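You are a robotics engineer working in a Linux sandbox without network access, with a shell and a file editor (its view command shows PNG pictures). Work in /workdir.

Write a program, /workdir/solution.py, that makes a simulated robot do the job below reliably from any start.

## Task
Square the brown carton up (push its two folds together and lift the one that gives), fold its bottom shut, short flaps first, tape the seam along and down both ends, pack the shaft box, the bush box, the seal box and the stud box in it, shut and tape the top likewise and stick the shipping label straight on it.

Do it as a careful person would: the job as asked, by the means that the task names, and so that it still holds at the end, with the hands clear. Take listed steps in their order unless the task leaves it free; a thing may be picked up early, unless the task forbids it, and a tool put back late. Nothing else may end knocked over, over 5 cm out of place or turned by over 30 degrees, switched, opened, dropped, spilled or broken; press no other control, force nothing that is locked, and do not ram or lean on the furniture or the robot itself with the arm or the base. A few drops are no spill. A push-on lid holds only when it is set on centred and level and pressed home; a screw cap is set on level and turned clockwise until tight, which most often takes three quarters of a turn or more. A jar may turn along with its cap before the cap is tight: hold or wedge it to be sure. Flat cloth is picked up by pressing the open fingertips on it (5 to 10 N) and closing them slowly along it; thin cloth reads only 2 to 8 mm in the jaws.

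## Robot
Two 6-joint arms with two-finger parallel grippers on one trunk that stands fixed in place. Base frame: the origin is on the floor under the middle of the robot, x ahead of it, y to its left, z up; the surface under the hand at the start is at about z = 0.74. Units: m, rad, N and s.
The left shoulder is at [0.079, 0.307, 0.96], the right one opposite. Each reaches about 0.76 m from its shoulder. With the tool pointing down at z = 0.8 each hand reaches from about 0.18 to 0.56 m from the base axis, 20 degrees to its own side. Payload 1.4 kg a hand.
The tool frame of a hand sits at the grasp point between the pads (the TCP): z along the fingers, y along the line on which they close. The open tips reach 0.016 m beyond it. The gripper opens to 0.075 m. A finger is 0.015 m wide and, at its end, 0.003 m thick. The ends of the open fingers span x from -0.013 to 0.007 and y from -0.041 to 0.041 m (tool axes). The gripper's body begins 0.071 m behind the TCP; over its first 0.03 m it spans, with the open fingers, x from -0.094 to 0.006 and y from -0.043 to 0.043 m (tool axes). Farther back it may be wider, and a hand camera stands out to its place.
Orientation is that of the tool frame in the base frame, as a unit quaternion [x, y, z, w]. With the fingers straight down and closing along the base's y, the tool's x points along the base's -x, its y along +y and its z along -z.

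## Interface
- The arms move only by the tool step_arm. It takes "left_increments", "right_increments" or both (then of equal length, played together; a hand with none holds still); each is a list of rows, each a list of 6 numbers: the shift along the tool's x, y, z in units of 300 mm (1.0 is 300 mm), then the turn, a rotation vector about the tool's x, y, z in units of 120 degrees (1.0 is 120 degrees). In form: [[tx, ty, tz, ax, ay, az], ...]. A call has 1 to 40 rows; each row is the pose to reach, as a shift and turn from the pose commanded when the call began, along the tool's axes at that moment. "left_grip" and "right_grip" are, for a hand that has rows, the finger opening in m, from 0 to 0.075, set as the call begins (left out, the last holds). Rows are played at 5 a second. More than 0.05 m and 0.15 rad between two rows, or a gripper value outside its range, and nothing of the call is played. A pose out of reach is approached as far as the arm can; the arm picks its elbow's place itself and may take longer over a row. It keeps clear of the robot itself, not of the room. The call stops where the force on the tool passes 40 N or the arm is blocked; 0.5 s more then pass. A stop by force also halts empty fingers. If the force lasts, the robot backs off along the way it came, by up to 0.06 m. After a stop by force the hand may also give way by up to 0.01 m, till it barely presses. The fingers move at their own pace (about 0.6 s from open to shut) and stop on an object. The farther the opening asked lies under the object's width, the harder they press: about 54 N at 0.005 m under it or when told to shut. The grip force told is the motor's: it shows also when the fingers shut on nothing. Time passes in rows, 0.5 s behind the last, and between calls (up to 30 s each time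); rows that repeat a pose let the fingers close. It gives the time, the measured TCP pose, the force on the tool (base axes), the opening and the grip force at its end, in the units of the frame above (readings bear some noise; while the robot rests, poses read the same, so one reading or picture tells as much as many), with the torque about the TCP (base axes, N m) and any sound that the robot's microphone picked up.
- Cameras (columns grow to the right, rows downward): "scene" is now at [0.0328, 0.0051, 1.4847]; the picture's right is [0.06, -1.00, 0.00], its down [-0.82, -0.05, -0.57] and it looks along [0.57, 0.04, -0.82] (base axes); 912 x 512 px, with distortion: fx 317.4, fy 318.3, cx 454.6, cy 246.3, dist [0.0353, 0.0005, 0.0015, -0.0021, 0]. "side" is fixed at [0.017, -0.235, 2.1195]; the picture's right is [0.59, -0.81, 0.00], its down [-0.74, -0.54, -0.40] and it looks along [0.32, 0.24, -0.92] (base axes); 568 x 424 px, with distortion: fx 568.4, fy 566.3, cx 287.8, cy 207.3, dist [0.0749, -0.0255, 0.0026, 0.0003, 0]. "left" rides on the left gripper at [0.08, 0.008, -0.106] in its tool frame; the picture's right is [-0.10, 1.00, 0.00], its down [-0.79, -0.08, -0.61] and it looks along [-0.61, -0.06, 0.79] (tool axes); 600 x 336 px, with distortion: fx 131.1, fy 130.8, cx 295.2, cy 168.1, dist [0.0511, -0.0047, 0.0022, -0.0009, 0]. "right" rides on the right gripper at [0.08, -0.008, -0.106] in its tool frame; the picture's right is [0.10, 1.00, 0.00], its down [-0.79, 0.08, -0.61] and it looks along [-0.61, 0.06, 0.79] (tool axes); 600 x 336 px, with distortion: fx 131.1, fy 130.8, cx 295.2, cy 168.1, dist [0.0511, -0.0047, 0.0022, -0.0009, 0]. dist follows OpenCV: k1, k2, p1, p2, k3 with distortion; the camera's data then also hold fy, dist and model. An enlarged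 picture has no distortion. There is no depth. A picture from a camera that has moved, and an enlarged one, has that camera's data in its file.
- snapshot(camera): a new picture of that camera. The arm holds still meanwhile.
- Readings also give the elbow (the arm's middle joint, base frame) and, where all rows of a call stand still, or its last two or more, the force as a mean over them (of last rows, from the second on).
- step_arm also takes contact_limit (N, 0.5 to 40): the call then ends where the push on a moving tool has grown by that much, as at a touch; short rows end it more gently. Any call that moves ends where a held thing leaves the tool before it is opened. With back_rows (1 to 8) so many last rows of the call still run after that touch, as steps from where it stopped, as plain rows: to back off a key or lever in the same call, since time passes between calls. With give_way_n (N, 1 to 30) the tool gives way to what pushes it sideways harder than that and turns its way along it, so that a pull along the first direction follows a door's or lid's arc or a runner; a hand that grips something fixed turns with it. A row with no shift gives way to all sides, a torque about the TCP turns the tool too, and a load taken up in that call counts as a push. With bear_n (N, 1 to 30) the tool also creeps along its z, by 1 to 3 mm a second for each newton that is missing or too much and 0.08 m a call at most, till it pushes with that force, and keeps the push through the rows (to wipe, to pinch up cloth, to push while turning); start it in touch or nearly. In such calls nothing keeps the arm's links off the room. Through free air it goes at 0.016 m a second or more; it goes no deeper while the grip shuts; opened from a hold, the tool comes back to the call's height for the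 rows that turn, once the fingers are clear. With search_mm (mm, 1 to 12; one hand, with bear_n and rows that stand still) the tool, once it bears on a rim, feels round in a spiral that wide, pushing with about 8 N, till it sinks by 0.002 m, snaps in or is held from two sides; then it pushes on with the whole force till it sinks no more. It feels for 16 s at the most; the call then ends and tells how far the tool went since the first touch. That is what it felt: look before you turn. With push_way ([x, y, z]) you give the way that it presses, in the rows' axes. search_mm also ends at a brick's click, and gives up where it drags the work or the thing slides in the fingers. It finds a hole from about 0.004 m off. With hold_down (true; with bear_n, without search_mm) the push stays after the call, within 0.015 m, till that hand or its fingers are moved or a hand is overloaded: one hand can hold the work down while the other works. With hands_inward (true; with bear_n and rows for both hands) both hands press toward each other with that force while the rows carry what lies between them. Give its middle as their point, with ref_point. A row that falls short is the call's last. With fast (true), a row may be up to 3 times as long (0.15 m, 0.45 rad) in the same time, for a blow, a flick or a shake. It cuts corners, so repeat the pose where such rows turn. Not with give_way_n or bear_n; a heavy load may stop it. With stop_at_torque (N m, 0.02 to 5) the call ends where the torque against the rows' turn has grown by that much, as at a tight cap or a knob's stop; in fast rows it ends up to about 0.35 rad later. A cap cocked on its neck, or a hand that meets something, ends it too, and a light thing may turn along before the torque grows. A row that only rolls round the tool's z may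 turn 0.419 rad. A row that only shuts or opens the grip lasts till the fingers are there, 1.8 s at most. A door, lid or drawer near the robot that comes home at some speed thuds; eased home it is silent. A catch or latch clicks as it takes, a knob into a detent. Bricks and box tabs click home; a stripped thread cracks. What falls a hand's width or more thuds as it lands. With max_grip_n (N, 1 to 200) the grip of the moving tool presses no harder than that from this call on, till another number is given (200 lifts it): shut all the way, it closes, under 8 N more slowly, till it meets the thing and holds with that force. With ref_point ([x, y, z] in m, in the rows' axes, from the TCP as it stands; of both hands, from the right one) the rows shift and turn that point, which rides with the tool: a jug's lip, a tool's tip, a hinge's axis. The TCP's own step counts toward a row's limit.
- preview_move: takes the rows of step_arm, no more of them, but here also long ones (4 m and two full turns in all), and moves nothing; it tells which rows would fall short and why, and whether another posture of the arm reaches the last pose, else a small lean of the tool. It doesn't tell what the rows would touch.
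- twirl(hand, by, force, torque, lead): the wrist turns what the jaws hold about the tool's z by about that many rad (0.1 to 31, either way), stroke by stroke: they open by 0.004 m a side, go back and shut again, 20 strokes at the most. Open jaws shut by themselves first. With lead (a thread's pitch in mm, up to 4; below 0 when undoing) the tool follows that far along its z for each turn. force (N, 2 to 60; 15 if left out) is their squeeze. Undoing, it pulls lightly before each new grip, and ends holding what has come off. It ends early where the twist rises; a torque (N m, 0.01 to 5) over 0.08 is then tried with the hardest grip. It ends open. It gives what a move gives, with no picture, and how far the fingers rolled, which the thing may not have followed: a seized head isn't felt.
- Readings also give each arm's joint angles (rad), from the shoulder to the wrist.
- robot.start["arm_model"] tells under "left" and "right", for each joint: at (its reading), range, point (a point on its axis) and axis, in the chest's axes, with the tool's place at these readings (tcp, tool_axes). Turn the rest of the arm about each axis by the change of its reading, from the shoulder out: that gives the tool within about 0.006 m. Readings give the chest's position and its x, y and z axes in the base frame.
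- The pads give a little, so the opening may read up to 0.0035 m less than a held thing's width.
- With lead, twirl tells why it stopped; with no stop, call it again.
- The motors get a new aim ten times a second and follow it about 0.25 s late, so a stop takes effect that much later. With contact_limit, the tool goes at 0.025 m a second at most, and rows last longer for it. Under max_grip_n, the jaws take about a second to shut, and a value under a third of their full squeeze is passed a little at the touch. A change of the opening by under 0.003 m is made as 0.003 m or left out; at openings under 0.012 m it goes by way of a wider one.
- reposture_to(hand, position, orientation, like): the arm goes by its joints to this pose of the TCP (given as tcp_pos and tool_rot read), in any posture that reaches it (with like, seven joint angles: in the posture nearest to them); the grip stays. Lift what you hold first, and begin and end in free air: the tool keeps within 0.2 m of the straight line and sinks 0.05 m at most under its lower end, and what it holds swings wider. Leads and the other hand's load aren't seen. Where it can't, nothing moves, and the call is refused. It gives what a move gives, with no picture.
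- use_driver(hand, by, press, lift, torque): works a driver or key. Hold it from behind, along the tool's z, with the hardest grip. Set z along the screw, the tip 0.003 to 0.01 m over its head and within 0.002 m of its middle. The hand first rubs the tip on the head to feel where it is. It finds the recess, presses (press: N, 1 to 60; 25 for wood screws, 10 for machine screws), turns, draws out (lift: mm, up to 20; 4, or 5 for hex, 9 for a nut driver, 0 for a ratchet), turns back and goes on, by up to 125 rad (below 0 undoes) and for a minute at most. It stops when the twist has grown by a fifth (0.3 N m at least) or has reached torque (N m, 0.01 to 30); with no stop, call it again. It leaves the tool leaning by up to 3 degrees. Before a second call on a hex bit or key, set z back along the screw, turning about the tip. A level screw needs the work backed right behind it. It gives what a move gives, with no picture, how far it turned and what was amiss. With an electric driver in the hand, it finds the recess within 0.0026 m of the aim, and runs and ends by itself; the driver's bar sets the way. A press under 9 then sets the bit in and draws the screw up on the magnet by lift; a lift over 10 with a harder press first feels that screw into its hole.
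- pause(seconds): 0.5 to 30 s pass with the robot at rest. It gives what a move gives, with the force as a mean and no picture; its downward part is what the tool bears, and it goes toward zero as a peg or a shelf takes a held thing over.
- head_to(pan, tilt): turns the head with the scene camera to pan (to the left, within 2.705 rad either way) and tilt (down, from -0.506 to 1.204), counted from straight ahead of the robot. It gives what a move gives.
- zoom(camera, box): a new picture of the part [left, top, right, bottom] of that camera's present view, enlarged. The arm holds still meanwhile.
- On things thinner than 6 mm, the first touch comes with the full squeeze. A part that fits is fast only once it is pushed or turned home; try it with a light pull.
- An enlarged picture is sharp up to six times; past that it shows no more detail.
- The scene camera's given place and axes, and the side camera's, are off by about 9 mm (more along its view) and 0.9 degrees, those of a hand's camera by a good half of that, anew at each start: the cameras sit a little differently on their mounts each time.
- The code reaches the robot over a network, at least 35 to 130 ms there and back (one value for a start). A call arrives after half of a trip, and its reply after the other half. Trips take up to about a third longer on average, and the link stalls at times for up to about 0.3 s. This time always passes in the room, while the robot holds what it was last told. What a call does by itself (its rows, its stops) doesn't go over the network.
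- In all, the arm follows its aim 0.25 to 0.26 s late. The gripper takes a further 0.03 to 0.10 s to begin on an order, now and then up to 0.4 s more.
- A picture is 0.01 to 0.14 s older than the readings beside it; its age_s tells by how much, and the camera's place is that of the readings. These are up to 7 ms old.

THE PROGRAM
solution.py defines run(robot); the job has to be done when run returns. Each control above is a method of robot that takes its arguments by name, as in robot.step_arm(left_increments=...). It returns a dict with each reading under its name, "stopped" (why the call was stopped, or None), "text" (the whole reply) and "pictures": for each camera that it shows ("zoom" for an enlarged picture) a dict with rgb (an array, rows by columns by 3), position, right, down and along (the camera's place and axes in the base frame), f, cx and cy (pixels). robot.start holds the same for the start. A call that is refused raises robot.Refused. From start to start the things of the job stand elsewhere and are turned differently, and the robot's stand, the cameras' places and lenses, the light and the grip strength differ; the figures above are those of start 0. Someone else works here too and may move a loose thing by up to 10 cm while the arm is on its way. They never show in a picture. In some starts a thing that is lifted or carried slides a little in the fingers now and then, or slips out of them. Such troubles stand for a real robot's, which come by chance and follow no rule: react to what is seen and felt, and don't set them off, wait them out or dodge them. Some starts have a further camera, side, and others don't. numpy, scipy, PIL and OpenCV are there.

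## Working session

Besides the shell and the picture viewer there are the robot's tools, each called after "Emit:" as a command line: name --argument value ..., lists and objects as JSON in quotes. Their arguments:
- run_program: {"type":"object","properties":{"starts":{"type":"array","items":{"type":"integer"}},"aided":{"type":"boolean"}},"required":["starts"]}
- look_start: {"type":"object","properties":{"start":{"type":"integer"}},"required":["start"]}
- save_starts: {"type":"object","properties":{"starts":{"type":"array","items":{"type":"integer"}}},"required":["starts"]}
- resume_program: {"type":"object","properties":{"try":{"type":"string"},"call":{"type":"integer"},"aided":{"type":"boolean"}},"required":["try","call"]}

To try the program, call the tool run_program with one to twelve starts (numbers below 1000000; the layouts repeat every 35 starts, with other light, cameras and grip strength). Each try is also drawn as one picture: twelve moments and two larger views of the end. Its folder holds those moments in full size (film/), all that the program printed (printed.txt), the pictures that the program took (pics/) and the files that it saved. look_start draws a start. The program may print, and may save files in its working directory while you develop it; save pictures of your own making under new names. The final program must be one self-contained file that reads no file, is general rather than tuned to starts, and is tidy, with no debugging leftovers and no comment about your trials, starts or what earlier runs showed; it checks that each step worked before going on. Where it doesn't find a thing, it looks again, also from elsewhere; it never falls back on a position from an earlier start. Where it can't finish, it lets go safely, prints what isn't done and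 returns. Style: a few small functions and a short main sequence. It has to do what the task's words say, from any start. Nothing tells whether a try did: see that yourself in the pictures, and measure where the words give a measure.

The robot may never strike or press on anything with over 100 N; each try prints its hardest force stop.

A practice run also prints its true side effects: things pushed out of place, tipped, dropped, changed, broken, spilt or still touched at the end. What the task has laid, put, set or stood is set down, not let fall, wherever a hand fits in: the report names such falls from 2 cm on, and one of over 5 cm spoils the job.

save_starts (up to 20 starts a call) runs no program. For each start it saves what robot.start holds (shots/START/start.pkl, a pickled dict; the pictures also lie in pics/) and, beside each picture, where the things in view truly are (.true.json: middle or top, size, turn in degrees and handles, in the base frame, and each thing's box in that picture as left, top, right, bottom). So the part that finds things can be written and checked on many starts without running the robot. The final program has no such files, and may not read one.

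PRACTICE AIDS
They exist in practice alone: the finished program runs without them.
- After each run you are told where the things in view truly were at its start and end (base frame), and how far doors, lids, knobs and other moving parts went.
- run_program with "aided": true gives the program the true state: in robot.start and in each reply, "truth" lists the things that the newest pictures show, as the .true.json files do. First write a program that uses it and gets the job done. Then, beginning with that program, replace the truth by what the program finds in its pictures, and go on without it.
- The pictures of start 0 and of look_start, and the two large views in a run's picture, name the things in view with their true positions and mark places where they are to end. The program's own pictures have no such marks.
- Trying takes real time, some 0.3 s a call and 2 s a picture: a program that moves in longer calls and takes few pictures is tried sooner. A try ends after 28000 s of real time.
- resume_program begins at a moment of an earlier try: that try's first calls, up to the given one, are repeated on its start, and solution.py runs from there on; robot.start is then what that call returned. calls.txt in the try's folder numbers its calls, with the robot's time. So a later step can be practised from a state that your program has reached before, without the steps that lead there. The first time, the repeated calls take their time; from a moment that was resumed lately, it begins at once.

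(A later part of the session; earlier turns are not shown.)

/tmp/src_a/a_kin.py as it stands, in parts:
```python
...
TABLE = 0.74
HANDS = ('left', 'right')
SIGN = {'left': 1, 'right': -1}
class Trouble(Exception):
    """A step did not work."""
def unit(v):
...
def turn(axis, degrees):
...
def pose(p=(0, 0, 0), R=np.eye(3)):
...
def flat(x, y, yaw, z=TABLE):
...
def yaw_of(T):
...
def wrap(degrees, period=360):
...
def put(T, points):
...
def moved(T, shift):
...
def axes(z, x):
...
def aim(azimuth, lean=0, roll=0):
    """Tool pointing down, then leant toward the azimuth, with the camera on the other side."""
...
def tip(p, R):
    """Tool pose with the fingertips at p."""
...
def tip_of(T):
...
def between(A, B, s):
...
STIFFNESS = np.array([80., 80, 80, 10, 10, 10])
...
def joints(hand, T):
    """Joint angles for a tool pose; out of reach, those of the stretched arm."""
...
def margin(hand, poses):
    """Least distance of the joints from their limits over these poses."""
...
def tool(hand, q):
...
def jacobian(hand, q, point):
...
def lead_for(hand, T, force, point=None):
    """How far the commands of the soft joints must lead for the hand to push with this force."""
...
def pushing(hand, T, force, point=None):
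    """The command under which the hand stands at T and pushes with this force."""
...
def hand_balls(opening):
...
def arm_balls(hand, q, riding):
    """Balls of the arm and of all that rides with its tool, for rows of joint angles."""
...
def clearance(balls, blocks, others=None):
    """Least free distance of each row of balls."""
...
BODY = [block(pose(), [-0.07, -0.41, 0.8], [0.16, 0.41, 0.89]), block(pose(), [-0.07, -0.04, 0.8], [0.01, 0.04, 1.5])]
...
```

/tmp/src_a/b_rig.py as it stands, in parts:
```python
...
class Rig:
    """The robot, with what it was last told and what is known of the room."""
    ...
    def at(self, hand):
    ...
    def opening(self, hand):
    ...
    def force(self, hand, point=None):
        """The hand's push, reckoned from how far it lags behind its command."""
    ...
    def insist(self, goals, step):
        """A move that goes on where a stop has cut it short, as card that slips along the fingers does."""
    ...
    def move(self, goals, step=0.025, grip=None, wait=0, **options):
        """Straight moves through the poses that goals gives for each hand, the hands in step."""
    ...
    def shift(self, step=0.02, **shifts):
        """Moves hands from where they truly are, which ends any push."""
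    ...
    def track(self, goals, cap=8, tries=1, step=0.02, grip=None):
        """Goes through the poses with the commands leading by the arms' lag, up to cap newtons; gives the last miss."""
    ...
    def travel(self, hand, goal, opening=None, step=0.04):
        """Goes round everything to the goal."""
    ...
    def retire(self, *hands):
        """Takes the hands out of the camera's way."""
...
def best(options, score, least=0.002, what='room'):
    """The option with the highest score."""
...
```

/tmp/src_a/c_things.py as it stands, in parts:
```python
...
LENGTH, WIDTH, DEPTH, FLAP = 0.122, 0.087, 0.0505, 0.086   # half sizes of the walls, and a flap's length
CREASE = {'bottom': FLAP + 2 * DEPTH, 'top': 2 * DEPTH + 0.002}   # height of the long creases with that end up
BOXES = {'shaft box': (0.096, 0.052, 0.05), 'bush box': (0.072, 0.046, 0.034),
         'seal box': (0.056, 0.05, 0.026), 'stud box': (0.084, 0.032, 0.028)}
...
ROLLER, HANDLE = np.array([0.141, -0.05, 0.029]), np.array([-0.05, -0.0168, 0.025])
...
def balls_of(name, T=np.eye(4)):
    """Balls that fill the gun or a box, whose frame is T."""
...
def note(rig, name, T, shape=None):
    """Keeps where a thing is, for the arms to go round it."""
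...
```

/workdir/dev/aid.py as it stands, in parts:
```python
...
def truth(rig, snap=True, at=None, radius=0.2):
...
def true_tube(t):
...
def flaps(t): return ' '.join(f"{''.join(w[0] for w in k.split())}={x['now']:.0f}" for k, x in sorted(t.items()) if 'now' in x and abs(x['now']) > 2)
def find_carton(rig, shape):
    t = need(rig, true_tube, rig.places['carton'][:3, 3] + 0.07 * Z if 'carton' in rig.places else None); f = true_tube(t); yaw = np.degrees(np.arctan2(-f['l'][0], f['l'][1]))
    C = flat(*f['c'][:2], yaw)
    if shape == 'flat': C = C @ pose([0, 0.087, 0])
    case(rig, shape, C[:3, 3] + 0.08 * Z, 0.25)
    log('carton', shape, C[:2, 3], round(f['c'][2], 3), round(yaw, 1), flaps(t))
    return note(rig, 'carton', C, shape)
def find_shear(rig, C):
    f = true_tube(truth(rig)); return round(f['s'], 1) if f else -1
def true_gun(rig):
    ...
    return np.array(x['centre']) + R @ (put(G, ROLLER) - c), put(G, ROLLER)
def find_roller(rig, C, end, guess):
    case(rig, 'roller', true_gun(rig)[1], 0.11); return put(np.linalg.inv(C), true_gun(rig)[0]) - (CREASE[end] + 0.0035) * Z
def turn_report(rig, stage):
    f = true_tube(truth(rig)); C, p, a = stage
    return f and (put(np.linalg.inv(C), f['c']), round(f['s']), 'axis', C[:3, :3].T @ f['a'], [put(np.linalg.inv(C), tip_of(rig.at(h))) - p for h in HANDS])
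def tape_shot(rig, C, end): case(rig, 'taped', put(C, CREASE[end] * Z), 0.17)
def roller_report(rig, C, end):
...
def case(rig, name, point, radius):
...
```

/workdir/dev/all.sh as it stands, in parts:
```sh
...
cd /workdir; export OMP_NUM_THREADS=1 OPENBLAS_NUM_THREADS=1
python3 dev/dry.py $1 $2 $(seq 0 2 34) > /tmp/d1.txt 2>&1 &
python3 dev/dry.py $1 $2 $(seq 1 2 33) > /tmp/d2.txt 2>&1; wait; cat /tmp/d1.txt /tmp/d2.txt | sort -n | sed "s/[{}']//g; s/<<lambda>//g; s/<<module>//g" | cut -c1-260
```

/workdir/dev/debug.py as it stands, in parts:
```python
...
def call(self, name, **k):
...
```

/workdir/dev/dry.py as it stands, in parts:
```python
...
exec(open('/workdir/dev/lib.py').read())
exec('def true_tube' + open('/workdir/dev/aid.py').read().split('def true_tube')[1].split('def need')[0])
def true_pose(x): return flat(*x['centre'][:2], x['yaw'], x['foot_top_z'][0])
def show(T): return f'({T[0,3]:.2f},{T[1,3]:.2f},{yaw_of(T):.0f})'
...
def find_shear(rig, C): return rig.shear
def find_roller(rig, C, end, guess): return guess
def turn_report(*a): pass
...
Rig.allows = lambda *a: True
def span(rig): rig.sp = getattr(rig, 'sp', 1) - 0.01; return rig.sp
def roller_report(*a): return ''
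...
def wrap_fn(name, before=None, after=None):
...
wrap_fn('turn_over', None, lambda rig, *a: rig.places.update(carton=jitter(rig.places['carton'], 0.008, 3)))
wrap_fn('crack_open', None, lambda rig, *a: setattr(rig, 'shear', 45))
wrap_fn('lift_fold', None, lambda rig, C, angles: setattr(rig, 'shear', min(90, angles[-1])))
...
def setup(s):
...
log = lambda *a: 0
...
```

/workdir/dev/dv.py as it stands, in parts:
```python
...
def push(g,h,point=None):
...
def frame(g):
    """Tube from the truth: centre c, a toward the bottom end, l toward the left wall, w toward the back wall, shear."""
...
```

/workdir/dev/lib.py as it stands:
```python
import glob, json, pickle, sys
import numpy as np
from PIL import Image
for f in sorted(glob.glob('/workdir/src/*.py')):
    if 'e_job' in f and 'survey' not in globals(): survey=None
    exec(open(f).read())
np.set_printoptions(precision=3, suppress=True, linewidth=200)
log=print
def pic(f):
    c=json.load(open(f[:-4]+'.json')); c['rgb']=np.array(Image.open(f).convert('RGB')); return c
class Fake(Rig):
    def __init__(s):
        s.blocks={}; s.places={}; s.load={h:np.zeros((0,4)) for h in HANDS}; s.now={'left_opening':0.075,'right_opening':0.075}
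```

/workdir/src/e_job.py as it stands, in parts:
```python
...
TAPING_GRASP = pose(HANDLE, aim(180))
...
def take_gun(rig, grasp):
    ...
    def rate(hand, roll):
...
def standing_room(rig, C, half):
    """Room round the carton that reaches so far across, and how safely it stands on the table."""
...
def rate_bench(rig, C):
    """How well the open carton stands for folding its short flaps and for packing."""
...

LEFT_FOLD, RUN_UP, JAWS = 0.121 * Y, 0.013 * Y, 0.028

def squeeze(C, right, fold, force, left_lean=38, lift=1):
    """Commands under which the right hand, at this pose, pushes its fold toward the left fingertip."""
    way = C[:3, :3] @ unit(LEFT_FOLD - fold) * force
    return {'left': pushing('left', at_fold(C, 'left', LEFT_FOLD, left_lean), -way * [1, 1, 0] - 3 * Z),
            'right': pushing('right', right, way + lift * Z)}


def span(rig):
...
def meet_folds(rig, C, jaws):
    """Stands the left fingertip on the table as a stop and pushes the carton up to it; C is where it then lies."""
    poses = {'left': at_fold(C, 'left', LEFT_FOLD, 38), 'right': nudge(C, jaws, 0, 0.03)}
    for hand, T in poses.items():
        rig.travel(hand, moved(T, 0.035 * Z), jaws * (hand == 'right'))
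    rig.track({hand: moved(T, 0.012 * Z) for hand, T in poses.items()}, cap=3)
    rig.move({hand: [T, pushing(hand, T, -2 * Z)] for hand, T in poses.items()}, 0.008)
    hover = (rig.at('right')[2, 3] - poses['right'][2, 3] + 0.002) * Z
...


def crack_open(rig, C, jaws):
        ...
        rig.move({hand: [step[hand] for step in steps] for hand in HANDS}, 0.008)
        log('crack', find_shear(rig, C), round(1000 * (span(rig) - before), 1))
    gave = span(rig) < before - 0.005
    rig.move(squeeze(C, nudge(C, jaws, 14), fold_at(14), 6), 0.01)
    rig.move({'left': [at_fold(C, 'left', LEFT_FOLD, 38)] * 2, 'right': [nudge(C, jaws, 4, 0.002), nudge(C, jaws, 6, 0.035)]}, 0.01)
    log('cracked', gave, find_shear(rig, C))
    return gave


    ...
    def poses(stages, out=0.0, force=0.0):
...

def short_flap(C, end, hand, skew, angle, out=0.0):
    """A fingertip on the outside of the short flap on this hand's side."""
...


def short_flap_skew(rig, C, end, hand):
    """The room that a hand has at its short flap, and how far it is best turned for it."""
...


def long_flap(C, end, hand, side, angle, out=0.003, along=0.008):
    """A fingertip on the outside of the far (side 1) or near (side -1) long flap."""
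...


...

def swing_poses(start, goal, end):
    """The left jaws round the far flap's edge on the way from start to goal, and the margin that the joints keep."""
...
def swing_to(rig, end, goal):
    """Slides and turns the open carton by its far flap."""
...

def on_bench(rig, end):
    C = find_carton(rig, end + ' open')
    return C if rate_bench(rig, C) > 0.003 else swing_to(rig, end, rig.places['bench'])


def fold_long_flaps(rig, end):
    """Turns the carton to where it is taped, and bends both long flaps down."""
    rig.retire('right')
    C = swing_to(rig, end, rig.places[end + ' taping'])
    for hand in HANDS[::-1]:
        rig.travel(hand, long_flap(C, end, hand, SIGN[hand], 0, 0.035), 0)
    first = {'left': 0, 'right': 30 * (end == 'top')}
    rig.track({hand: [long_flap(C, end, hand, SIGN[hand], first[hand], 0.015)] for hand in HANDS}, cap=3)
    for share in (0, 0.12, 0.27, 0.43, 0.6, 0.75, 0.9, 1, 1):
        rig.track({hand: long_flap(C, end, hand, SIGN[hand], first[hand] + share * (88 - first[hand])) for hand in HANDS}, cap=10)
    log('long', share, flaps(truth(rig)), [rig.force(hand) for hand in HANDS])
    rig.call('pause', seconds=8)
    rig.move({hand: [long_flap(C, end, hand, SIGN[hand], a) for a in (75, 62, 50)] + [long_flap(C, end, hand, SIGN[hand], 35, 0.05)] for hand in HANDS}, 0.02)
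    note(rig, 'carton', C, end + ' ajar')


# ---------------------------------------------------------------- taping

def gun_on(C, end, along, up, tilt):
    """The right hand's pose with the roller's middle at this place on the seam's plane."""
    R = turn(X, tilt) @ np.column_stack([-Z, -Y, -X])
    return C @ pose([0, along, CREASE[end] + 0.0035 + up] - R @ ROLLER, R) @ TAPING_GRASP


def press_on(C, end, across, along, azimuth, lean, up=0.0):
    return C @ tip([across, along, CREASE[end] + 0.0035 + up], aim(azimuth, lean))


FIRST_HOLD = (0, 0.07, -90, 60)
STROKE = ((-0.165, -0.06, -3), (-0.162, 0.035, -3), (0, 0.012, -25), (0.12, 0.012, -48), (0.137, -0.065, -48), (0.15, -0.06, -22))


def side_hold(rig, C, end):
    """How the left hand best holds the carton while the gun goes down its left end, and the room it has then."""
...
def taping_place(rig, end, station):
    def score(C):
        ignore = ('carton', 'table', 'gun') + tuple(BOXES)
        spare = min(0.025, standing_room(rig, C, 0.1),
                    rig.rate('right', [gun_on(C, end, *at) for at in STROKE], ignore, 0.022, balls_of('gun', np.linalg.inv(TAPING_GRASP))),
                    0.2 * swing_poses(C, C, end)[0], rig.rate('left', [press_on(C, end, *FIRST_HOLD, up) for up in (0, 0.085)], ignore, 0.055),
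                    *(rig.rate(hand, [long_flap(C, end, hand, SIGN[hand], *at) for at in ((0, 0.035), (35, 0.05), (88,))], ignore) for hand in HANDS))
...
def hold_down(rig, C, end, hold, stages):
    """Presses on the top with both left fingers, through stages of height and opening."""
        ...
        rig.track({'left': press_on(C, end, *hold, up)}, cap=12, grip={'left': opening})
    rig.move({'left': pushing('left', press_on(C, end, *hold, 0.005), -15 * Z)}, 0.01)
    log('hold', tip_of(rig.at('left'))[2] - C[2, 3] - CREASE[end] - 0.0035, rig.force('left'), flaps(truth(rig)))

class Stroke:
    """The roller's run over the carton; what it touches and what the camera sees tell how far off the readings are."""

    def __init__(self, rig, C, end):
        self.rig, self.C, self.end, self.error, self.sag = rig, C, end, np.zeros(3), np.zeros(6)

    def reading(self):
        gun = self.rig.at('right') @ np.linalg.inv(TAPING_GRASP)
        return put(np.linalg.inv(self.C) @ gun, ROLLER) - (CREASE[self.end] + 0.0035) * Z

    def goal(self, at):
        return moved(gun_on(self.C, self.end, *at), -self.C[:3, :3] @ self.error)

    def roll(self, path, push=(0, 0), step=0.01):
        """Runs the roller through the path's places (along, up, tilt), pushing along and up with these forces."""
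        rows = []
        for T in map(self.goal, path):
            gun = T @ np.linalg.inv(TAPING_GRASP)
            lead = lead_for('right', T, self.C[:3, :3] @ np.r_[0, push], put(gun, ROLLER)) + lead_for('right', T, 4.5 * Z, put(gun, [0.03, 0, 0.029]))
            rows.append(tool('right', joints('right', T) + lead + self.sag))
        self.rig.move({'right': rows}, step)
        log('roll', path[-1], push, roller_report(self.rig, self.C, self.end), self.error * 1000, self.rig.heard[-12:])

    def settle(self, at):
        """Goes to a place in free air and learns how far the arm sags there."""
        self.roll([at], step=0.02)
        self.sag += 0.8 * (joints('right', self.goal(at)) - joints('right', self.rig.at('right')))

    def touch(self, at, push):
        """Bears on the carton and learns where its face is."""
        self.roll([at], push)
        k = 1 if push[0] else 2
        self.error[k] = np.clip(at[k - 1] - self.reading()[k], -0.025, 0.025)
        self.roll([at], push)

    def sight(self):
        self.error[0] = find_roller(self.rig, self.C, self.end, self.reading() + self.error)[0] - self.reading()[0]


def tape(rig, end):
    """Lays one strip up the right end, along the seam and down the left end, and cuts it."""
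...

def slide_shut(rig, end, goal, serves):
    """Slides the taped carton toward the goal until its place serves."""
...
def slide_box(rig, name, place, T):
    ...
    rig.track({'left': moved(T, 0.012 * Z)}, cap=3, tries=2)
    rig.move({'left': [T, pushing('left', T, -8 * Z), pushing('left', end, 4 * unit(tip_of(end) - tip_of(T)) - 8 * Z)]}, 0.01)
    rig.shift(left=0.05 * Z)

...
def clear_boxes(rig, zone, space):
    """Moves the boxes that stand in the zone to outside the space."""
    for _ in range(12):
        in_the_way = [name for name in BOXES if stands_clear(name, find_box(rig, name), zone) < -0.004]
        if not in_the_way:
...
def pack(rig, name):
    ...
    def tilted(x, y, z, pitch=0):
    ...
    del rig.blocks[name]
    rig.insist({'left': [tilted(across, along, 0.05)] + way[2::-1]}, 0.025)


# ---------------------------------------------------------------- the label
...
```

```bash
cd /workdir && python3 - <<'EOF'
import re
p='src/e_job.py'; s=open(p).read()
def sub(a,b,n=1):
    global s
    assert s.count(a)>=1,(a,s.count(a))
    s=s.replace(a,b) if n==0 else s.replace(a,b,n)
def cut(a,b,new):
    global s
    i=s.index(a); j=s.index(b,i); s=s[:i]+new+s[j:]

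# crack
sub("LEFT_FOLD, RUN_UP, JAWS = 0.121 * Y, 0.013 * Y, 0.028","LEFT_FOLD, RUN_UP, JAWS = 0.121 * Y, 0.016 * Y, 0.028")
sub("-way * [1, 1, 0] - 3 * Z)","-way * [0.85, 0.85, 0] - (4 + 0.15 * force) * Z)")
sub("rig.move({hand: [T, pushing(hand, T, -2 * Z)] for hand, T in poses.items()}, 0.008)",
    "rig.move({hand: [T, pushing(hand, T, -(7 if hand == 'left' else 3) * Z)] for hand, T in poses.items()}, 0.008)")
sub("""        log('crack', find_shear(rig, C), round(1000 * (span(rig) - before), 1))
    gave = span(rig) < before - 0.005
""","""        log('crack', find_shear(rig, C), round(1000 * (span(rig) - before), 1))
        if span(rig) < before - 0.025:
            return False
    gave = span(rig) < before - 0.005
""")

cut("def short_flap(C","def short_flap_skew",'''def on_flap(C, end, way, angle, R, out, aside):
    """The hand, turned by R, with its fingertip on the outside of the flap that folds this way."""
    crease = CREASE[end] * Z - way * [WIDTH, LENGTH, 0] - 0.0035 * abs(way[1]) * Z
    return C @ tip(crease + aside + turn(np.cross(Z, way), angle) @ (0.068 * Z - out * way), R)


def short_flap(C, end, hand, skew, angle, out=0.002):
    R = aim(-90 * SIGN[hand] + skew, np.interp(angle, [70, 130], [45, 15]))
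    return on_flap(C, end, -SIGN[hand] * Y, angle, R, out, 0.025 * (end == 'top' and hand == 'right') * X)


''')
cut("def long_flap(C","def swing_poses",'''def long_flap(C, end, hand, side, angle, out=0.003, along=0.012, azimuth=-125):
    """A fingertip on the outside of the far (side 1) or near (side -1) long flap."""
    azimuth, leans = (azimuth, [50, 35]) if side > 0 else (15, [65, 40]) if hand == 'right' else (-50, [55, 35])
    return on_flap(C, end, -side * X, angle, aim(azimuth, np.interp(angle, [0, 90], leans)), out, SIGN[hand] * along * Y)


def bend(rig, on, spans, cap=12):
    """Bends flaps through their spans of angles; the fingertips wait for the card, so as not to slide down it."""
    angle, last = min(a for a, _ in spans.values()), max(b for _, b in spans.values())
    for _ in range(8 + int(last - angle) // 8):
        angles = {hand: np.clip(angle, *span) for hand, span in spans.items()}
        rig.track({hand: on(hand, a) for hand, a in angles.items()}, cap)
        lag = np.mean([(tip_of(on(hand, a)) - tip_of(rig.at(hand))) @ unit(tip_of(on(hand, a + 1)) - tip_of(on(hand, a - 1))) for hand, a in angles.items()]) / 0.0012
        log(' bend', round(angle), round(lag))
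        if angle == last and lag < 6:
            return
        angle = min(last, angle + np.clip(20 - lag, 0, 14))


def fold_short_flaps(rig, end):
    """Bends both flaps far in and holds them, since card springs back; over the boxes a long flap traps the right one."""
    deepest = {'left': 155, 'right': 155 if end == 'bottom' else 97}

    def on(hand, *at):
        return short_flap(C, end, hand, skews[hand], *at)

    def let_go(*hands):
        rig.insist({hand: [on(hand, a) for a in np.linspace(deepest[hand], 45, 8)] + [on(hand, 30, 0.06)] for hand in hands}, 0.025)

    def trap(hand, angle, out=0.003):
        return long_flap(C, end, hand, -1, angle, out, 0.03)

    for tries in range(4):
        C = on_bench(rig, end)
        angles = find_flaps(rig, C, end)
        if min(angles[hand] for hand in HANDS) > 76:
            return
        if tries == 3:
            raise Trouble('the short flaps would not stay in')
        skews = {hand: short_flap_skew(rig, C, end, hand)[1] for hand in HANDS}
        first = {hand: np.clip(angles[hand] - 10, -5, 70) for hand in HANDS}
        for hand in HANDS:
            rig.travel(hand, on(hand, first[hand], 0.04), 0)
        rig.track({hand: on(hand, first[hand], 0.015) for hand in HANDS}, cap=3)
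        ahead = max(HANDS, key=first.get)
        if abs(first['left'] - first['right']) > 25:
            first[ahead] = 97
            bend(rig, on, {ahead: (angles[ahead], 97)})
        bend(rig, on, {hand: (first[hand], deepest[hand]) for hand in HANDS})
        rig.call('pause', seconds=30)
        if end == 'top':
            let_go('left')
            rig.travel('left', trap('left', 0, 0.025))
            bend(rig, trap, {'left': (0, 70)}, 8)
            let_go('right')
            rig.move({'left': [trap('left', 45), trap('left', 25, 0.04)]})
        else:
            let_go(*HANDS)


''')
sub("""def on_bench(rig, end):
    C = find_carton(rig, end + ' open')
    return C if rate_bench(rig, C) > 0.003 else swing_to(rig, end, rig.places['bench'])
""","""def on_bench(rig, end):
    C = find_carton(rig, end + ' open')
    return C if rate_bench(rig, C) > 0.003 or find_flaps(rig, C, end)['left'] > 76 else swing_to(rig, end, rig.places['bench'])
""")
cut("def fold_long_flaps","# ---------------------------------------------------------------- taping",'''def fold_long_flaps(rig, end):
    """Turns the carton to where it is taped, and bends both long flaps down."""
    def on(hand, angle, out=0.003):
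        return long_flap(C, end, hand, SIGN[hand], angle, out, azimuth=azimuth)

    rig.retire('right')
    C = swing_to(rig, end, rig.places[end + ' taping'])
    for tries in range(4):
        angles = find_flaps(rig, C, end)
        first = {'left': angles['far'], 'right': angles['near']}
        if tries and min(first.values()) > 40:
            return note(rig, 'carton', C, end + ' ajar')
        if tries == 3:
            raise Trouble('the long flaps would not stay down')
        azimuth = best((-155, -145, -135, -125, -115), lambda a: min(0.012, rig.rate('left', [long_flap(C, end, 'left', 1, *at, azimuth=a) for at in ((0, 0.035), (35, 0.05), (88,))], ('carton',))) - 1e-5 * a, -0.01)
        log('azimuth', azimuth)
        for hand in HANDS[::-1]:
            rig.travel(hand, on(hand, first[hand], 0.035), 0)
        rig.track({hand: on(hand, first[hand], 0.015) for hand in HANDS}, cap=3)
        if abs(first['left'] - first['right']) > 25:
            for hand in sorted(HANDS, key=first.get, reverse=True):
                bend(rig, on, {hand: (first[hand] - 5, 88)})
                rig.move({hand: pushing(hand, on(hand, 88), -11 * Z)}, 0.012)
        else:
            bend(rig, on, {hand: (first[hand] - 5, 88) for hand in HANDS})
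        rig.call('pause', seconds=5)
        rig.move({hand: [on(hand, a) for a in (75, 62, 50)] + [on(hand, 35, 0.05)] for hand in HANDS}, 0.02)
        C = find_carton(rig, end + ' open')


''')
sub("pushing('left', press_on(C, end, *hold, 0.005), -15 * Z)","pushing('left', press_on(C, end, *hold, 0.003), -17 * Z)")
cut("class Stroke","def slide_shut",'''class Stroke:
    """The roller's run over the carton; what it touches and what the camera sees tell how far off the readings are."""

    def __init__(self, rig, C, end):
        self.rig, self.C, self.end = rig, C, end
        self.error, self.doubt = np.zeros(3), 0.015 ** 2 * np.eye(3)
        self.sag, self.pull = np.zeros(6), np.zeros(3)

    def seam(self):
        return moved(self.C, (CREASE[self.end] + 0.0035) * Z)

    def place(self):
        """Where the roller's middle is, across, along and above the seam."""
        return put(np.linalg.inv(self.seam()), put(self.rig.at('right') @ np.linalg.inv(TAPING_GRASP), ROLLER) + self.error)

    def learn(self, ways, point):
        """Takes in that the roller's middle lies level with the point in each of these ways."""
        ways = np.atleast_2d(ways)
        self.doubt += 0.004 ** 2 * np.eye(3)
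        gain = self.doubt @ ways.T @ np.linalg.inv(ways @ self.doubt @ ways.T + 0.002 ** 2 * np.eye(len(ways)))
        self.error += gain @ ways @ (point - put(self.seam(), self.place()))
        self.doubt -= gain @ ways @ self.doubt

    def sight(self):
        found = find_roller(self.rig, put(self.seam(), self.place()))
        if found is not None:
            self.learn(*found)

    def roll(self, along, up, tilt, push=(0, 0), tries=1, step=0.01):
        """Runs the roller to this place, pushing along and up with these forces and pulling as the tape asks."""
        free, R = np.r_[0, push] == 0, self.C[:3, :3]
        T = moved(gun_on(self.C, self.end, along, up, tilt), -self.error)
        gun, q = T @ np.linalg.inv(TAPING_GRASP), joints('right', T)
        J = R.T @ jacobian('right', q, put(gun, ROLLER))
        for _ in range(tries):
            self.pull *= free
            lead = J.T @ (self.pull + np.r_[0, push]) / STIFFNESS + lead_for('right', T, 4.5 * Z, put(gun, [0.03, 0, 0.029]))
            self.rig.insist({'right': tool('right', q + lead + self.sag)}, step)
            miss = free * ([0, along, up] - self.place())
            self.pull = np.clip(self.pull + 0.7 * np.linalg.solve(J / STIFFNESS @ J.T, miss), -9, 9)
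            log('roll', (along, up, tilt), push, roller_report(self.rig, self.C, self.end), 'est', (self.place() * 1000).round(), 'pull', self.pull.round(1), self.rig.heard[-12:])
            if np.linalg.norm(miss) < 0.004:
                break
        return T

    def settle(self, *at):
        """Goes to a place in free air and learns how far the arm sags there."""
        T = self.roll(*at, step=0.02)
        self.sag += 0.8 * (joints('right', T) - joints('right', self.rig.at('right')))
        self.pull = np.zeros(3)

    def touch(self, along, up, tilt, push):
        """Bears on the carton and learns where its face is."""
        self.roll(along, up, tilt, push)
        k = 1 if push[0] else 2
        if abs(self.place()[k] - (along, up)[k - 1]) > 0.028:
            raise Trouble('the roller missed the carton')
        self.learn(self.C[:3, k], put(self.seam(), [0, along, up]))
        self.roll(along, self.place()[2] if k == 1 else up, tilt, push)


def tape(rig, end):
    """Lays one strip up the right end, along the seam and down the left end, and cuts it."""
    take_gun(rig, TAPING_GRASP)
    C = find_carton(rig, end + ' ajar')
    hold_down(rig, C, end, FIRST_HOLD, ((0.085, 0.075), (0.048, 0.075), (0.036, 0.062), (0.025, 0.053), (0.014, 0.048), (0.005, 0.045)))
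    C = find_carton(rig, end + ' shut')
    rig.travel('right', gun_on(C, end, -0.15, 0.05, -3), step=0.035)
    stroke, rig.heard, wall = Stroke(rig, C, end), '', 0.1365
    stroke.settle(-0.16, 0.03, -3)
    stroke.sight()
    stroke.roll(-0.163, -0.064, -3, tries=2, step=0.02)
    stroke.touch(-wall, -0.064, -3, (7, 0))
    for up in (-0.035, -0.005):
        stroke.roll(-wall, up, -3, (7, 0))
    stroke.roll(-wall, 0.028, -3, tries=3)
    stroke.sight()
    stroke.roll(-0.109, 0.028, -3, tries=4)
    stroke.touch(-0.109, 0.0125, -3, (0, -7))
    stroke.sight()
    for along, tilt in ((-0.08, -6), (-0.05, -10), (-0.02, -15)):
        stroke.roll(along, 0.0125, tilt, (0, -7))
    rig.shift(left=0.05 * Z)
    hold_down(rig, C, end, side_hold(rig, C, end)[1], ((0.04, 0.03), (0.01, 0.03)))
    stroke.C = find_carton(rig, end + ' shut')
    for along, tilt in ((0.02, -28), (0.05, -40), (0.08, -48)):
        stroke.sight()
        stroke.roll(along, 0.0125, tilt, (0, -7))
    stroke.touch(0.09, 0.0125, -48, (0, -7))
    stroke.sight()
    stroke.roll(0.113, 0.0125, -48, (0, -7), tries=2)
    stroke.roll(0.152, 0.018, -48, tries=3)
    stroke.roll(0.15, -0.013, -48, tries=3)
    stroke.touch(wall, -0.013, -48, (-7, 0))
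    for up in (-0.04, -0.064):
        stroke.roll(wall, up, -48, (-7, 0), tries=2)
    stroke.roll(wall, -0.064, -20, (-5, 0))
    stroke.pull = np.zeros(3)
    stroke.roll(0.165, -0.055, -25, step=0.015)
    stroke.roll(0.17, 0.04, -35, step=0.02)
    rig.shift(left=0.05 * Z)
    rig.retire('left')
    log('taped', rig.heard.count('rip'), rig.heard.count('snap'), flaps(truth(rig)), tape_shot(rig, C, end))
    find_carton(rig, end + ' shut')


''')
sub("""    rig.move({'left': [T, pushing('left', T, -8 * Z), pushing('left', end, 4 * unit(tip_of(end) - tip_of(T)) - 8 * Z)]}, 0.01)
""","""    rig.move({'left': [T, pushing('left', T, -8 * Z)]}, 0.01)
    log('slide', (tip_of(end) - tip_of(T)), tip_of(T), T[:3, 2])
    for share in (0, 0.3, 0.6, 1):
        if not rig.move({'left': pushing('left', between(T, end, share), 5 * unit(tip_of(end) - tip_of(T)) - 8 * Z)}, 0.01):
            break
""")
sub("""    rig.insist({'left': [tilted(across, along, 0.05)] + way[2::-1]}, 0.025)
""","""    rig.insist({'left': [tilted(across, along, 0.05)] + way[2::-1]}, 0.025)
    find_packed(rig, C, name)
""")
sub("    for _ in range(12):\n        in_the_way","    for _ in range(9):\n        in_the_way")
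open(p,'w').write(s)

p='dev/aid.py'; s=open(p).read()
sub("""    return note(rig, 'carton', C, shape)
def find_shear""","""    end = shape.split()[0]; upright = abs(f['a'][2]) > 0.97
    if shape != 'flat' and (abs(f['s'] - 90) > 14 or upright != (shape != 'lying')): raise Trouble('carton in a wrong state')
    if end in CREASE:
        a = find_flaps(rig, C, end)
        if abs(f['c'][2] - TABLE - CREASE[end] + DEPTH) > 0.012: raise Trouble('carton at a wrong height')
        if min(a['far'], a['near']) < {'open': -20, 'ajar': 30, 'shut': 80}[shape.split()[1]]: raise Trouble('flaps wrong')
    return note(rig, 'carton', C, shape)
def find_flaps(rig, C, end):
    t = truth(rig); out = {}
    for k, x in t.items():
        if k.endswith(end + ' flap'):
            p = put(np.linalg.inv(C), x['pivot'])
            if p[2] > 0.05: out[('left' if p[1] > 0 else 'right') if k[0] in 'lr' else ('far' if p[0] > 0 else 'near')] = x['now']
    return {k: out.get(k, 0) for k in ('left', 'right', 'far', 'near')}
def find_packed(rig, C, name):
    case(rig, 'packed', put(C, 0.05 * Z), 0.2); t = truth(rig)
    for n in BOXES: log('  in', n, put(np.linalg.inv(C), t[n]['centre']), round(wrap(t[n]['yaw'] - yaw_of(C), 180)), t[n]['tilt'])
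def find_shear""")
cut("def find_roller","def turn_report",'''def find_roller(rig, guess):
    case(rig, 'roller', guess, 0.11); p = true_gun(rig)[0]; ray = unit(p - rig.wide['position'])
    return axes(ray, Z).T[:2], p
''')
s+='''
import inspect
SNAP = {'slide_box', 'bend', 'Stroke', 'roll', 'hold_down', 'pack', 'take_label', 'press_label'}
_traced = Rig.call
def _trace(self, name, **k):
    r = _traced(self, name, **k)
    if name not in ('step_arm', 'pause'): return r
    who = [f.function for f in inspect.stack(0)[1:12] if f.function not in ('call', 'play', 'move', '<lambda>', '<genexpr>', 'run', '<module>')]
    t = {x['name'].replace('brown carton ', ''): x for x in r.get('truth', [])}; f = true_tube(t) or true_tube(self.seen)
    C = flat(*f['c'][:2], np.degrees(np.arctan2(-f['l'][0], f['l'][1]))) if f else pose()
    mm = lambda p: np.round(np.asarray(p) * 1000).astype(int).tolist()
    hands = ' '.join(f"{h[0].upper()}{mm(put(np.linalg.inv(C), tip_of(self.at(h))))}F{np.round(C[:3, :3].T @ self.force(h)).astype(int).tolist()}o{1000 * self.opening(h):.0f}" for h in HANDS if h + '_increments' in k or name == 'pause')
    things = ' '.join(f"{n[:4]}{mm(t[n]['centre'])}/{t[n]['yaw']:.0f}/{t[n]['tilt']}" for n in (*BOXES, 'shipping label', 'red tape gun') if n in t and np.linalg.norm(np.subtract(t[n]['centre'], self.__dict__.setdefault('was', {}).get(n, 0))) > 0.0015 and not self.was.update({n: t[n]['centre']}))
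    print(self.n, f"{r['time']:.0f}", '<'.join(who[:3]), f"C{mm(f['c']) if f else ''}/{yaw_of(C):.0f}/{np.degrees(np.arccos(min(1, abs(f['a'][2])))) if f else 0:.0f}", flaps({a: b for a, b in t.items() if a[:2] != 'le' or 'flap' in a if a[:7] != 'right w'}), hands, things, r.get('heard') or '', (r['stopped'] or '')[:70], file=open('t.txt', 'a'))
    if SNAP & set(who[:3]) and 'travel' not in who and self.n - getattr(self, 'snapped', 0) > 2:
        hand = 'right' if 'roll' in who or 'take_label' in who else 'left'
        point = tip_of(self.at(hand)) if {'slide_box', 'take_label', 'press_label'} & set(who) else put(C, [0, 0, f['c'][2] - TABLE + 0.05])
        keep = self.now.get('truth'); case(self, 'snap', point, 0.2); self.snapped = self.n
    return r
Rig.call = _trace
'''
open(p,'w').write(s)

p='dev/dry.py'; s=open(p).read()
sub("def find_roller(rig, C, end, guess): return guess","""def find_roller(rig, guess): return None
def find_packed(*a): pass
def find_flaps(rig, C, end): return dict(rig.__dict__.setdefault('bent', {}).get(end, dict(left=0, right=0, far=0, near=0)))
def _bent(rig, on, spans, *a):
    who = inspect.stack(0)[2]; end = who.frame.f_locals['end']; a = find_flaps(rig, None, end)
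    a.update(dict(far=50, near=50) if 'long' in who.function else dict(near=40) if on.__name__ == 'trap' else dict(left=90, right=90)); rig.bent[end] = a""")
sub("wrap_fn('crack_open'","wrap_fn('bend', None, _bent)\nStroke.touch = lambda s, *a: s.roll(*a)\nwrap_fn('crack_open'")
open(p,'w').write(s)
EOF
python3 dev/dry.py 0 17 3 14 19 25; grep -n "_call = \|Rig.call" dev/debug.py dev/aid.py
```

```text
3 t 159 cpu 13 {'gun': 2, 'drag': 1, 'stud': 1} (0.42,0.15,11) (0.45,0.00,0) (0.45,0.00,0) (0.48,-0.03,55) FAIL 3 the carton would not open @square_up<<module> 
14 t 156 cpu 12 {'gun': 2, 'stud': 1, 'drag': 1} (0.44,0.03,5) (0.48,0.03,4) (0.48,0.03,4) (0.42,-0.03,55) FAIL 3 the carton would not open @square_up<<module> r feeder -0.007 meet_folds<crack_open
19 t 151 cpu 11 {'gun': 2, 'drag': 1, 'seal': 1} (0.40,0.06,11) (0.45,0.00,0) (0.45,0.00,0) (0.42,-0.03,55) FAIL 3 the carton would not open @square_up<<module> 
25 t 174 cpu 11 {'gun': 2, 'drag': 1, 'stud': 1, 'bush': 1} (0.40,0.15,11) (0.45,0.00,0) (0.45,0.00,0) (0.42,-0.03,55) FAIL 3 the carton would not open @square_up<<module> 
dev/debug.py:11:_call = Rig.call
dev/debug.py:17:Rig.call = call
dev/aid.py:11:_plain = Rig.call
dev/aid.py:14:Rig.call = _keeping
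dev/aid.py:103:_traced = Rig.call
dev/aid.py:119:Rig.call = _trace
```

```bash
cd /workdir && sed -i "s/rig.sp = getattr(rig, 'sp', 1) - 0.01;/rig.sp = getattr(rig, 'sp', 1) - 0.002;/" dev/dry.py && (python3 dev/dry.py 0 17 3 14 & python3 dev/dry.py 0 17 19 25; wait)
```

```text
3 t 985 cpu 25 {'gun': 6, 'drag': 3, 'stud': 2, 'swin': 2, 'slid': 2, 'shaf': 1, 'bush': 1, 'seal': 1} (0.42,0.15,11) (0.45,0.00,0) (0.45,0.00,0) (0.48,-0.03,55)  arms -0.003 bend<fold_long_flaps; l stud box -0.006 slide_box<pull_box; arms 0.001 insist<roll
19 t 928 cpu 27 {'gun': 6, 'drag': 3, 'seal': 2, 'swin': 2, 'shaf': 1, 'bush': 1, 'stud': 1} (0.40,0.06,11) (0.45,0.00,0) (0.45,0.00,0) (0.42,-0.03,55)  arms 0.002 bend<fold_long_flaps; l body -0.012 hold_down<tape; l body -0.012 tape<<module>; arms -0.009 insist<roll
14 t 921 cpu 23 {'gun': 6, 'stud': 2, 'drag': 3, 'swin': 2, 'shaf': 1, 'bush': 1, 'seal': 1} (0.44,0.03,5) (0.48,0.03,4) (0.48,0.03,4) (0.42,-0.03,55)  r feeder -0.006 meet_folds<crack_open; arms 0.002 bend<fold_long_flaps; l body -0.012 hold_down<tape; l body -0.012 tape<<module>; arms -0.009 insist<roll
25 t 972 cpu 24 {'gun': 6, 'drag': 3, 'stud': 2, 'bush': 2, 'swin': 2, 'shaf': 1, 'seal': 2} (0.40,0.15,11) (0.45,0.00,0) (0.45,0.00,0) (0.42,-0.03,55)  arms 0.002 bend<fold_long_flaps; l body -0.012 hold_down<tape; l body -0.012 tape<<module>; arms -0.009 insist<roll
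```

```bash
cd /workdir && cat > /tmp/t1.py <<'EOF'
exec(open('/workdir/dev/dry.py').read().split("if __name__")[0])
rig = setup(19)
for b in BOXES: rig.blocks.pop(b)
rig.blocks.pop('gun'); 
def hb(h,T,o=0): return arm_balls(h, joints(h,T), hand_balls(o))
for C in (flat(0.42,-0.03,55), flat(0.48,-0.03,55), flat(0.42,-0.03,45)):
  for end in CREASE:
    note(rig,'carton',C,end+' shut')
    print(show(C), end)
    for az in (-155,-145,-135,-125):
      out=[]
      for l0,l1,r1,al in ((50,35,40,0.012),(50,45,50,0.012),(55,50,55,0.012),(50,45,50,0.02)):
        L=lambda a,o=0.003: on_flap(C,end,-X,a,aim(az,np.interp(a,[0,90],[l0,l1])),o,al*Y)
        R=lambda a,o=0.003: on_flap(C,end,X,a,aim(15,np.interp(a,[0,90],[65,r1])),o,-al*Y)
        cam=lambda h,T: clearance(hb(h,T)[:, :13+15], rig.blocks['carton'])[0]
        out.append('%3.0f %3.0f %3.0f %3.0f %3.0f|'%tuple(1000*np.array([rig.rate('left',[L(0,0.035),L(35,0.05),L(88)],('carton',)), rig.rate('right',[R(0,0.035),R(35,0.05),R(88)],('carton',)), min(clearance(hb('left',L(a)),[],hb('right',R(a))[0])[0] for a in (60,75,88)), cam('left',L(88)), cam('right',R(88))])))
      print('  ',az,*out)
    for F in (12,15,17):
        h=side_hold(rig,C,end)[1]
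        gun=np.vstack([hand_balls(0.022), balls_of('gun', np.linalg.inv(TAPING_GRASP))])
        P=[pushing('left',press_on(C,end,*k,0.003),-F*Z) for k in (FIRST_HOLD,h)]
        print('   F',F,h,[round(1000*clearance(hb('left',T,0.04),BODY)[0]) for T in P],[round(1000*margin('left',T)) for T in P], [round(1000*clearance(hb('left',P[i],0.04),[],arm_balls('right',joints('right',gun_on(C,end,*at)),gun)[0])[0]) for i,at in ((0,(-0.02,0.0125,-15)),(1,(0.02,0.0125,-28)),(1,(0.08,0.0125,-48)),(1,(0.15,0.0125,-48)),(1,(0.1365,-0.064,-48)),(1,(0.1365,-0.064,-20)))])
EOF
python3 /tmp/t1.py
```

```text
(0.42,-0.03,55) bottom
   -155   1  58   6  73  68|   1  58  37  63  57|   4  58  38  57  51|   4  57  46  63  57|
   -145  31  58   2  64  68|  36  58  36  52  57|  44  58  38  48  51|  38  57  46  52  57|
   -135  52  58  -3  54  68|  62  58  36  37  57|  69  58  37  31  51|  63  57  46  38  57|
   -125  69  58  -7  47  68|  80  58  33  27  57|  81  58  37  19  51|  80  57  43  31  57|
   F 12 (0.066, 0.04, np.float64(-155.0), 70) [6, 113] [602, 505] [135, 78, 52, 52, 57, 54]
   F 15 (0.066, 0.04, np.float64(-155.0), 70) [-5, 113] [586, 551] [145, 85, 57, 53, 56, 57]
   F 17 (0.066, 0.04, np.float64(-155.0), 70) [-12, 112] [576, 581] [152, 88, 59, 54, 56, 57]
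(0.42,-0.03,55) top
   -155  38  54   6  73  68|  38  54  37  63  57|  40  54  38  57  51|  40  57  46  63  57|
   -145  65  54   2  64  68|  69  54  36  52  57|  61  54  38  48  51|  70  57  46  52  57|
   -135  77  54  -3  54  68|  77  54  36  37  57|  69  54  37  31  51|  77  57  46  38  57|
   -125  88  54  -7  47  68|  88  54  33  27  57|  81  54  37  19  51|  88  57  43  31  57|
   F 12 (0.066, 0.04, np.float64(-155.0), 70) [1, 104] [455, 505] [139, 76, 50, 50, 57, 50]
   F 15 (0.066, 0.04, np.float64(-155.0), 70) [-11, 103] [442, 551] [152, 83, 55, 50, 52, 52]
   F 17 (0.066, 0.04, np.float64(-155.0), 70) [-19, 103] [434, 581] [161, 87, 58, 50, 51, 51]
(0.48,-0.03,55) bottom
   -155 -23  57   6  73  68| -23  57  37  63  57| -23  57  38  57  51| -24  56  46  63  57|
   -145 -20  57   2  64  68| -20  57  36  52  57|   2  57  38  48  51| -11  56  46  52  57|
   -135  23  57  -3  54  68|  40  57  36  37  57|  56  57  37  31  51|  44  56  46  38  57|
   -125  51  57  -7  47  68|  65  57  33  27  57|  79  57  37  19  51|  67  56  43  31  57|
   F 12 (0.066, 0.04, np.float64(-155.0), 70) [58, 95] [764, 449] [135, 79, 53, 51, 47, 56]
   F 15 (0.066, 0.04, np.float64(-155.0), 70) [45, 94] [748, 444] [147, 86, 59, 52, 47, 59]
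   F 17 (0.066, 0.04, np.float64(-155.0), 70) [37, 93] [738, 441] [154, 90, 62, 53, 46, 59]
(0.48,-0.03,55) top
   -155 -20  57   6  73  68| -20  57  37  63  57| -20  57  38  57  51|   3  56  46  63  57|
   -145  43  57   2  64  68|  46  57  36  52  57|  53  57  38  48  51|  48  56  46  52  57|
   -135  68  57  -3  54  68|  76  57  36  37  57|  68  57  37  31  51|  76  56  46  38  57|
   -125  86  57  -7  47  68|  86  57  33  27  57|  79  57  37  19  51|  85  56  43  31  57|
   F 12 (0.066, 0.04, np.float64(-155.0), 70) [54, 87] [633, 503] [143, 78, 51, 43, 55, 52]
   F 15 (0.066, 0.04, np.float64(-155.0), 70) [40, 85] [620, 549] [155, 84, 57, 43, 51, 51]
   F 17 (0.066, 0.04, np.float64(-155.0), 70) [30, 84] [611, 580] [163, 88, 60, 43, 51, 51]
(0.42,-0.03,45) bottom
   -155 -39  62   6  73  68| -39  62  37  63  57| -42  62  38  57  51| -40  63  46  63  57|
   -145 -17  62   2  64  68| -17  62  36  52  57|  -6  62  38  48  51|  -8  63  46  52  57|
   -135  26  62  -3  54  68|  32  62  36  37  57|  41  62  37  31  51|  33  63  46  38  57|
   -125  49  62  -7  47  68|  59  62  33  27  57|  70  62  37  19  51|  60  63  43  31  57|
   F 12 (0.066, 0.08, np.float64(-145.0), 70) [27, 116] [589, 502] [136, 95, 50, 6, 27, 33]
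   F 15 (0.066, 0.08, np.float64(-145.0), 70) [14, 115] [573, 535] [146, 101, 49, 6, 26, 35]
   F 17 (0.066, 0.08, np.float64(-145.0), 70) [5, 114] [563, 535] [154, 105, 49, 6, 25, 36]
(0.42,-0.03,45) top
   -155 -11  35   6  73  68| -11  35  37  63  57| -16  35  38  57  51|  -5  37  46  63  57|
   -145  33  35   2  64  68|  33  35  36  52  57|  35  35  38  48  51|  35  37  46  52  57|
   -135  62  35  -3  54  68|  66  35  36  37  57|  62  35  37  31  51|  67  37  46  38  57|
   -125  78  35  -7  47  68|  78  35  33  27  57|  70  35  37  19  51|  78  37  43  31  57|
   F 12 (0.066, 0.04, np.float64(-130.0), 70) [22, 113] [442, 584] [140, 73, 29, 6, 35, 26]
   F 15 (0.066, 0.04, np.float64(-130.0), 70) [8, 112] [429, 616] [154, 81, 35, 5, 24, 24]
   F 17 (0.066, 0.04, np.float64(-130.0), 70) [-1, 111] [420, 637] [163, 86, 37, 4, 19, 19]
```

```bash
cd /workdir && python3 - <<'EOF'
p='src/e_job.py'; s=open(p).read()
def sub(a,b):
    global s
    assert s.count(a)==1,(a,s.count(a)); s=s.replace(a,b)
sub("(azimuth, [50, 35]) if side > 0 else (15, [65, 40])","(azimuth, [50, 45]) if side > 0 else (15, [65, 50])")
sub("-17 * Z)","-16 * Z)")
sub("""        spare = min(0.025, standing_room(rig, C, 0.1),
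""","""        hold = press_on(C, end, *FIRST_HOLD)
        spare = min(0.025, standing_room(rig, C, 0.1),
""")
sub("rig.rate('left', [press_on(C, end, *FIRST_HOLD, up) for up in (0, 0.085)], ignore, 0.055)","rig.rate('left', [pushing('left', hold, -16 * Z), moved(hold, 0.085 * Z)], ignore, 0.055)")
open(p,'w').write(s)
EOF
(python3 dev/dry.py 0 17 1 14 10 0 12 31 & python3 dev/dry.py 0 17 19 25 2 11 15 13; wait); python3 build.py aid
```

```text
1 t 993 cpu 23 {'gun': 6, 'drag': 3, 'stud': 2, 'seal': 2, 'slid': 1, 'bush': 2, 'swin': 2, 'shaf': 1} (0.46,0.03,5) (0.45,0.00,0) (0.45,0.00,0) (0.51,-0.03,55)  arms -0.002 insist<roll
19 t 931 cpu 28 {'gun': 6, 'drag': 3, 'seal': 2, 'swin': 2, 'shaf': 1, 'bush': 1, 'stud': 1} (0.40,0.06,11) (0.45,0.00,0) (0.45,0.00,0) (0.45,-0.03,55)  arms -0.008 insist<roll
14 t 923 cpu 21 {'gun': 6, 'stud': 2, 'drag': 3, 'swin': 2, 'shaf': 1, 'bush': 1, 'seal': 1} (0.44,0.03,5) (0.48,0.03,4) (0.48,0.03,4) (0.48,-0.03,55)  r feeder -0.006 meet_folds<crack_open; arms -0.008 insist<roll
25 t 969 cpu 24 {'gun': 6, 'drag': 3, 'stud': 2, 'bush': 2, 'swin': 2, 'shaf': 1, 'seal': 2} (0.40,0.15,11) (0.45,0.00,0) (0.45,0.00,0) (0.45,-0.03,45)  arms -0.008 insist<roll
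10 t 981 cpu 24 {'gun': 6, 'drag': 3, 'stud': 2, 'swin': 2, 'slid': 2, 'shaf': 1, 'bush': 1, 'seal': 1} (0.42,0.15,11) (0.45,0.03,4) (0.45,0.03,4) (0.51,-0.03,55)  r feeder -0.003 turn_over<upend; l seal box -0.017 slide_box<pull_box; arms -0.002 insist<roll
2 t 956 cpu 25 {'gun': 6, 'bush': 2, 'seal': 2, 'drag': 3, 'stud': 2, 'swin': 2, 'shaf': 2} (0.42,0.15,11) (0.45,0.00,0) (0.45,0.00,0) (0.48,-0.03,55)  arms 0.002 insist<roll
0 t 991 cpu 28 {'gun': 6, 'drag': 3, 'stud': 2, 'seal': 2, 'swin': 4, 'slid': 1, 'shaf': 1, 'bush': 1} (0.38,0.18,17) (0.45,0.12,14) (0.45,0.08,0) (0.48,-0.03,55)  r feeder -0.005 meet_folds<crack_open; l bush box -0.025 slide_box<pull_box; l bush box -0.002 travel<pick; arms 0.002 insist<roll
11 t 949 cpu 24 {'gun': 6, 'drag': 3, 'stud': 2, 'shaf': 2, 'swin': 2, 'slid': 1, 'bush': 1, 'seal': 1} (0.38,0.15,11) (0.45,0.00,0) (0.45,0.00,0) (0.48,-0.03,55)  arms -0.008 insist<roll
12 t 924 cpu 21 {'gun': 6, 'seal': 2, 'drag': 3, 'bush': 2, 'swin': 2, 'shaf': 1, 'stud': 1} (0.38,0.15,11) (0.42,0.03,5) (0.42,0.03,5) (0.45,-0.03,45)  arms -0.008 insist<roll
15 t 929 cpu 22 {'gun': 6, 'drag': 3, 'seal': 2, 'swin': 2, 'shaf': 1, 'bush': 1, 'stud': 1} (0.38,0.18,17) (0.39,0.12,17) (0.39,0.08,0) (0.48,-0.03,55)  r feeder -0.007 meet_folds<crack_open; r feeder -0.004 turn_over<upend; arms 0.002 insist<roll
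31 t 927 cpu 22 {'gun': 6, 'drag': 3, 'stud': 2, 'swin': 2, 'shaf': 1, 'bush': 1, 'slid': 1, 'seal': 1} (0.38,0.18,17) (0.45,0.00,0) (0.45,0.00,0) (0.48,-0.03,55)  arms -0.008 insist<roll
13 t 961 cpu 24 {'gun': 6, 'drag': 3, 'seal': 2, 'swin': 2, 'slid': 1, 'shaf': 1, 'bush': 1, 'stud': 1} (0.42,0.15,11) (0.45,0.06,9) (0.45,0.06,9) (0.51,-0.03,55)  r feeder -0.004 turn_over<upend; r feeder -0.003 travel<retire; l stud box -0.017 slide_box<pull_box; arms -0.002 insist<roll
```

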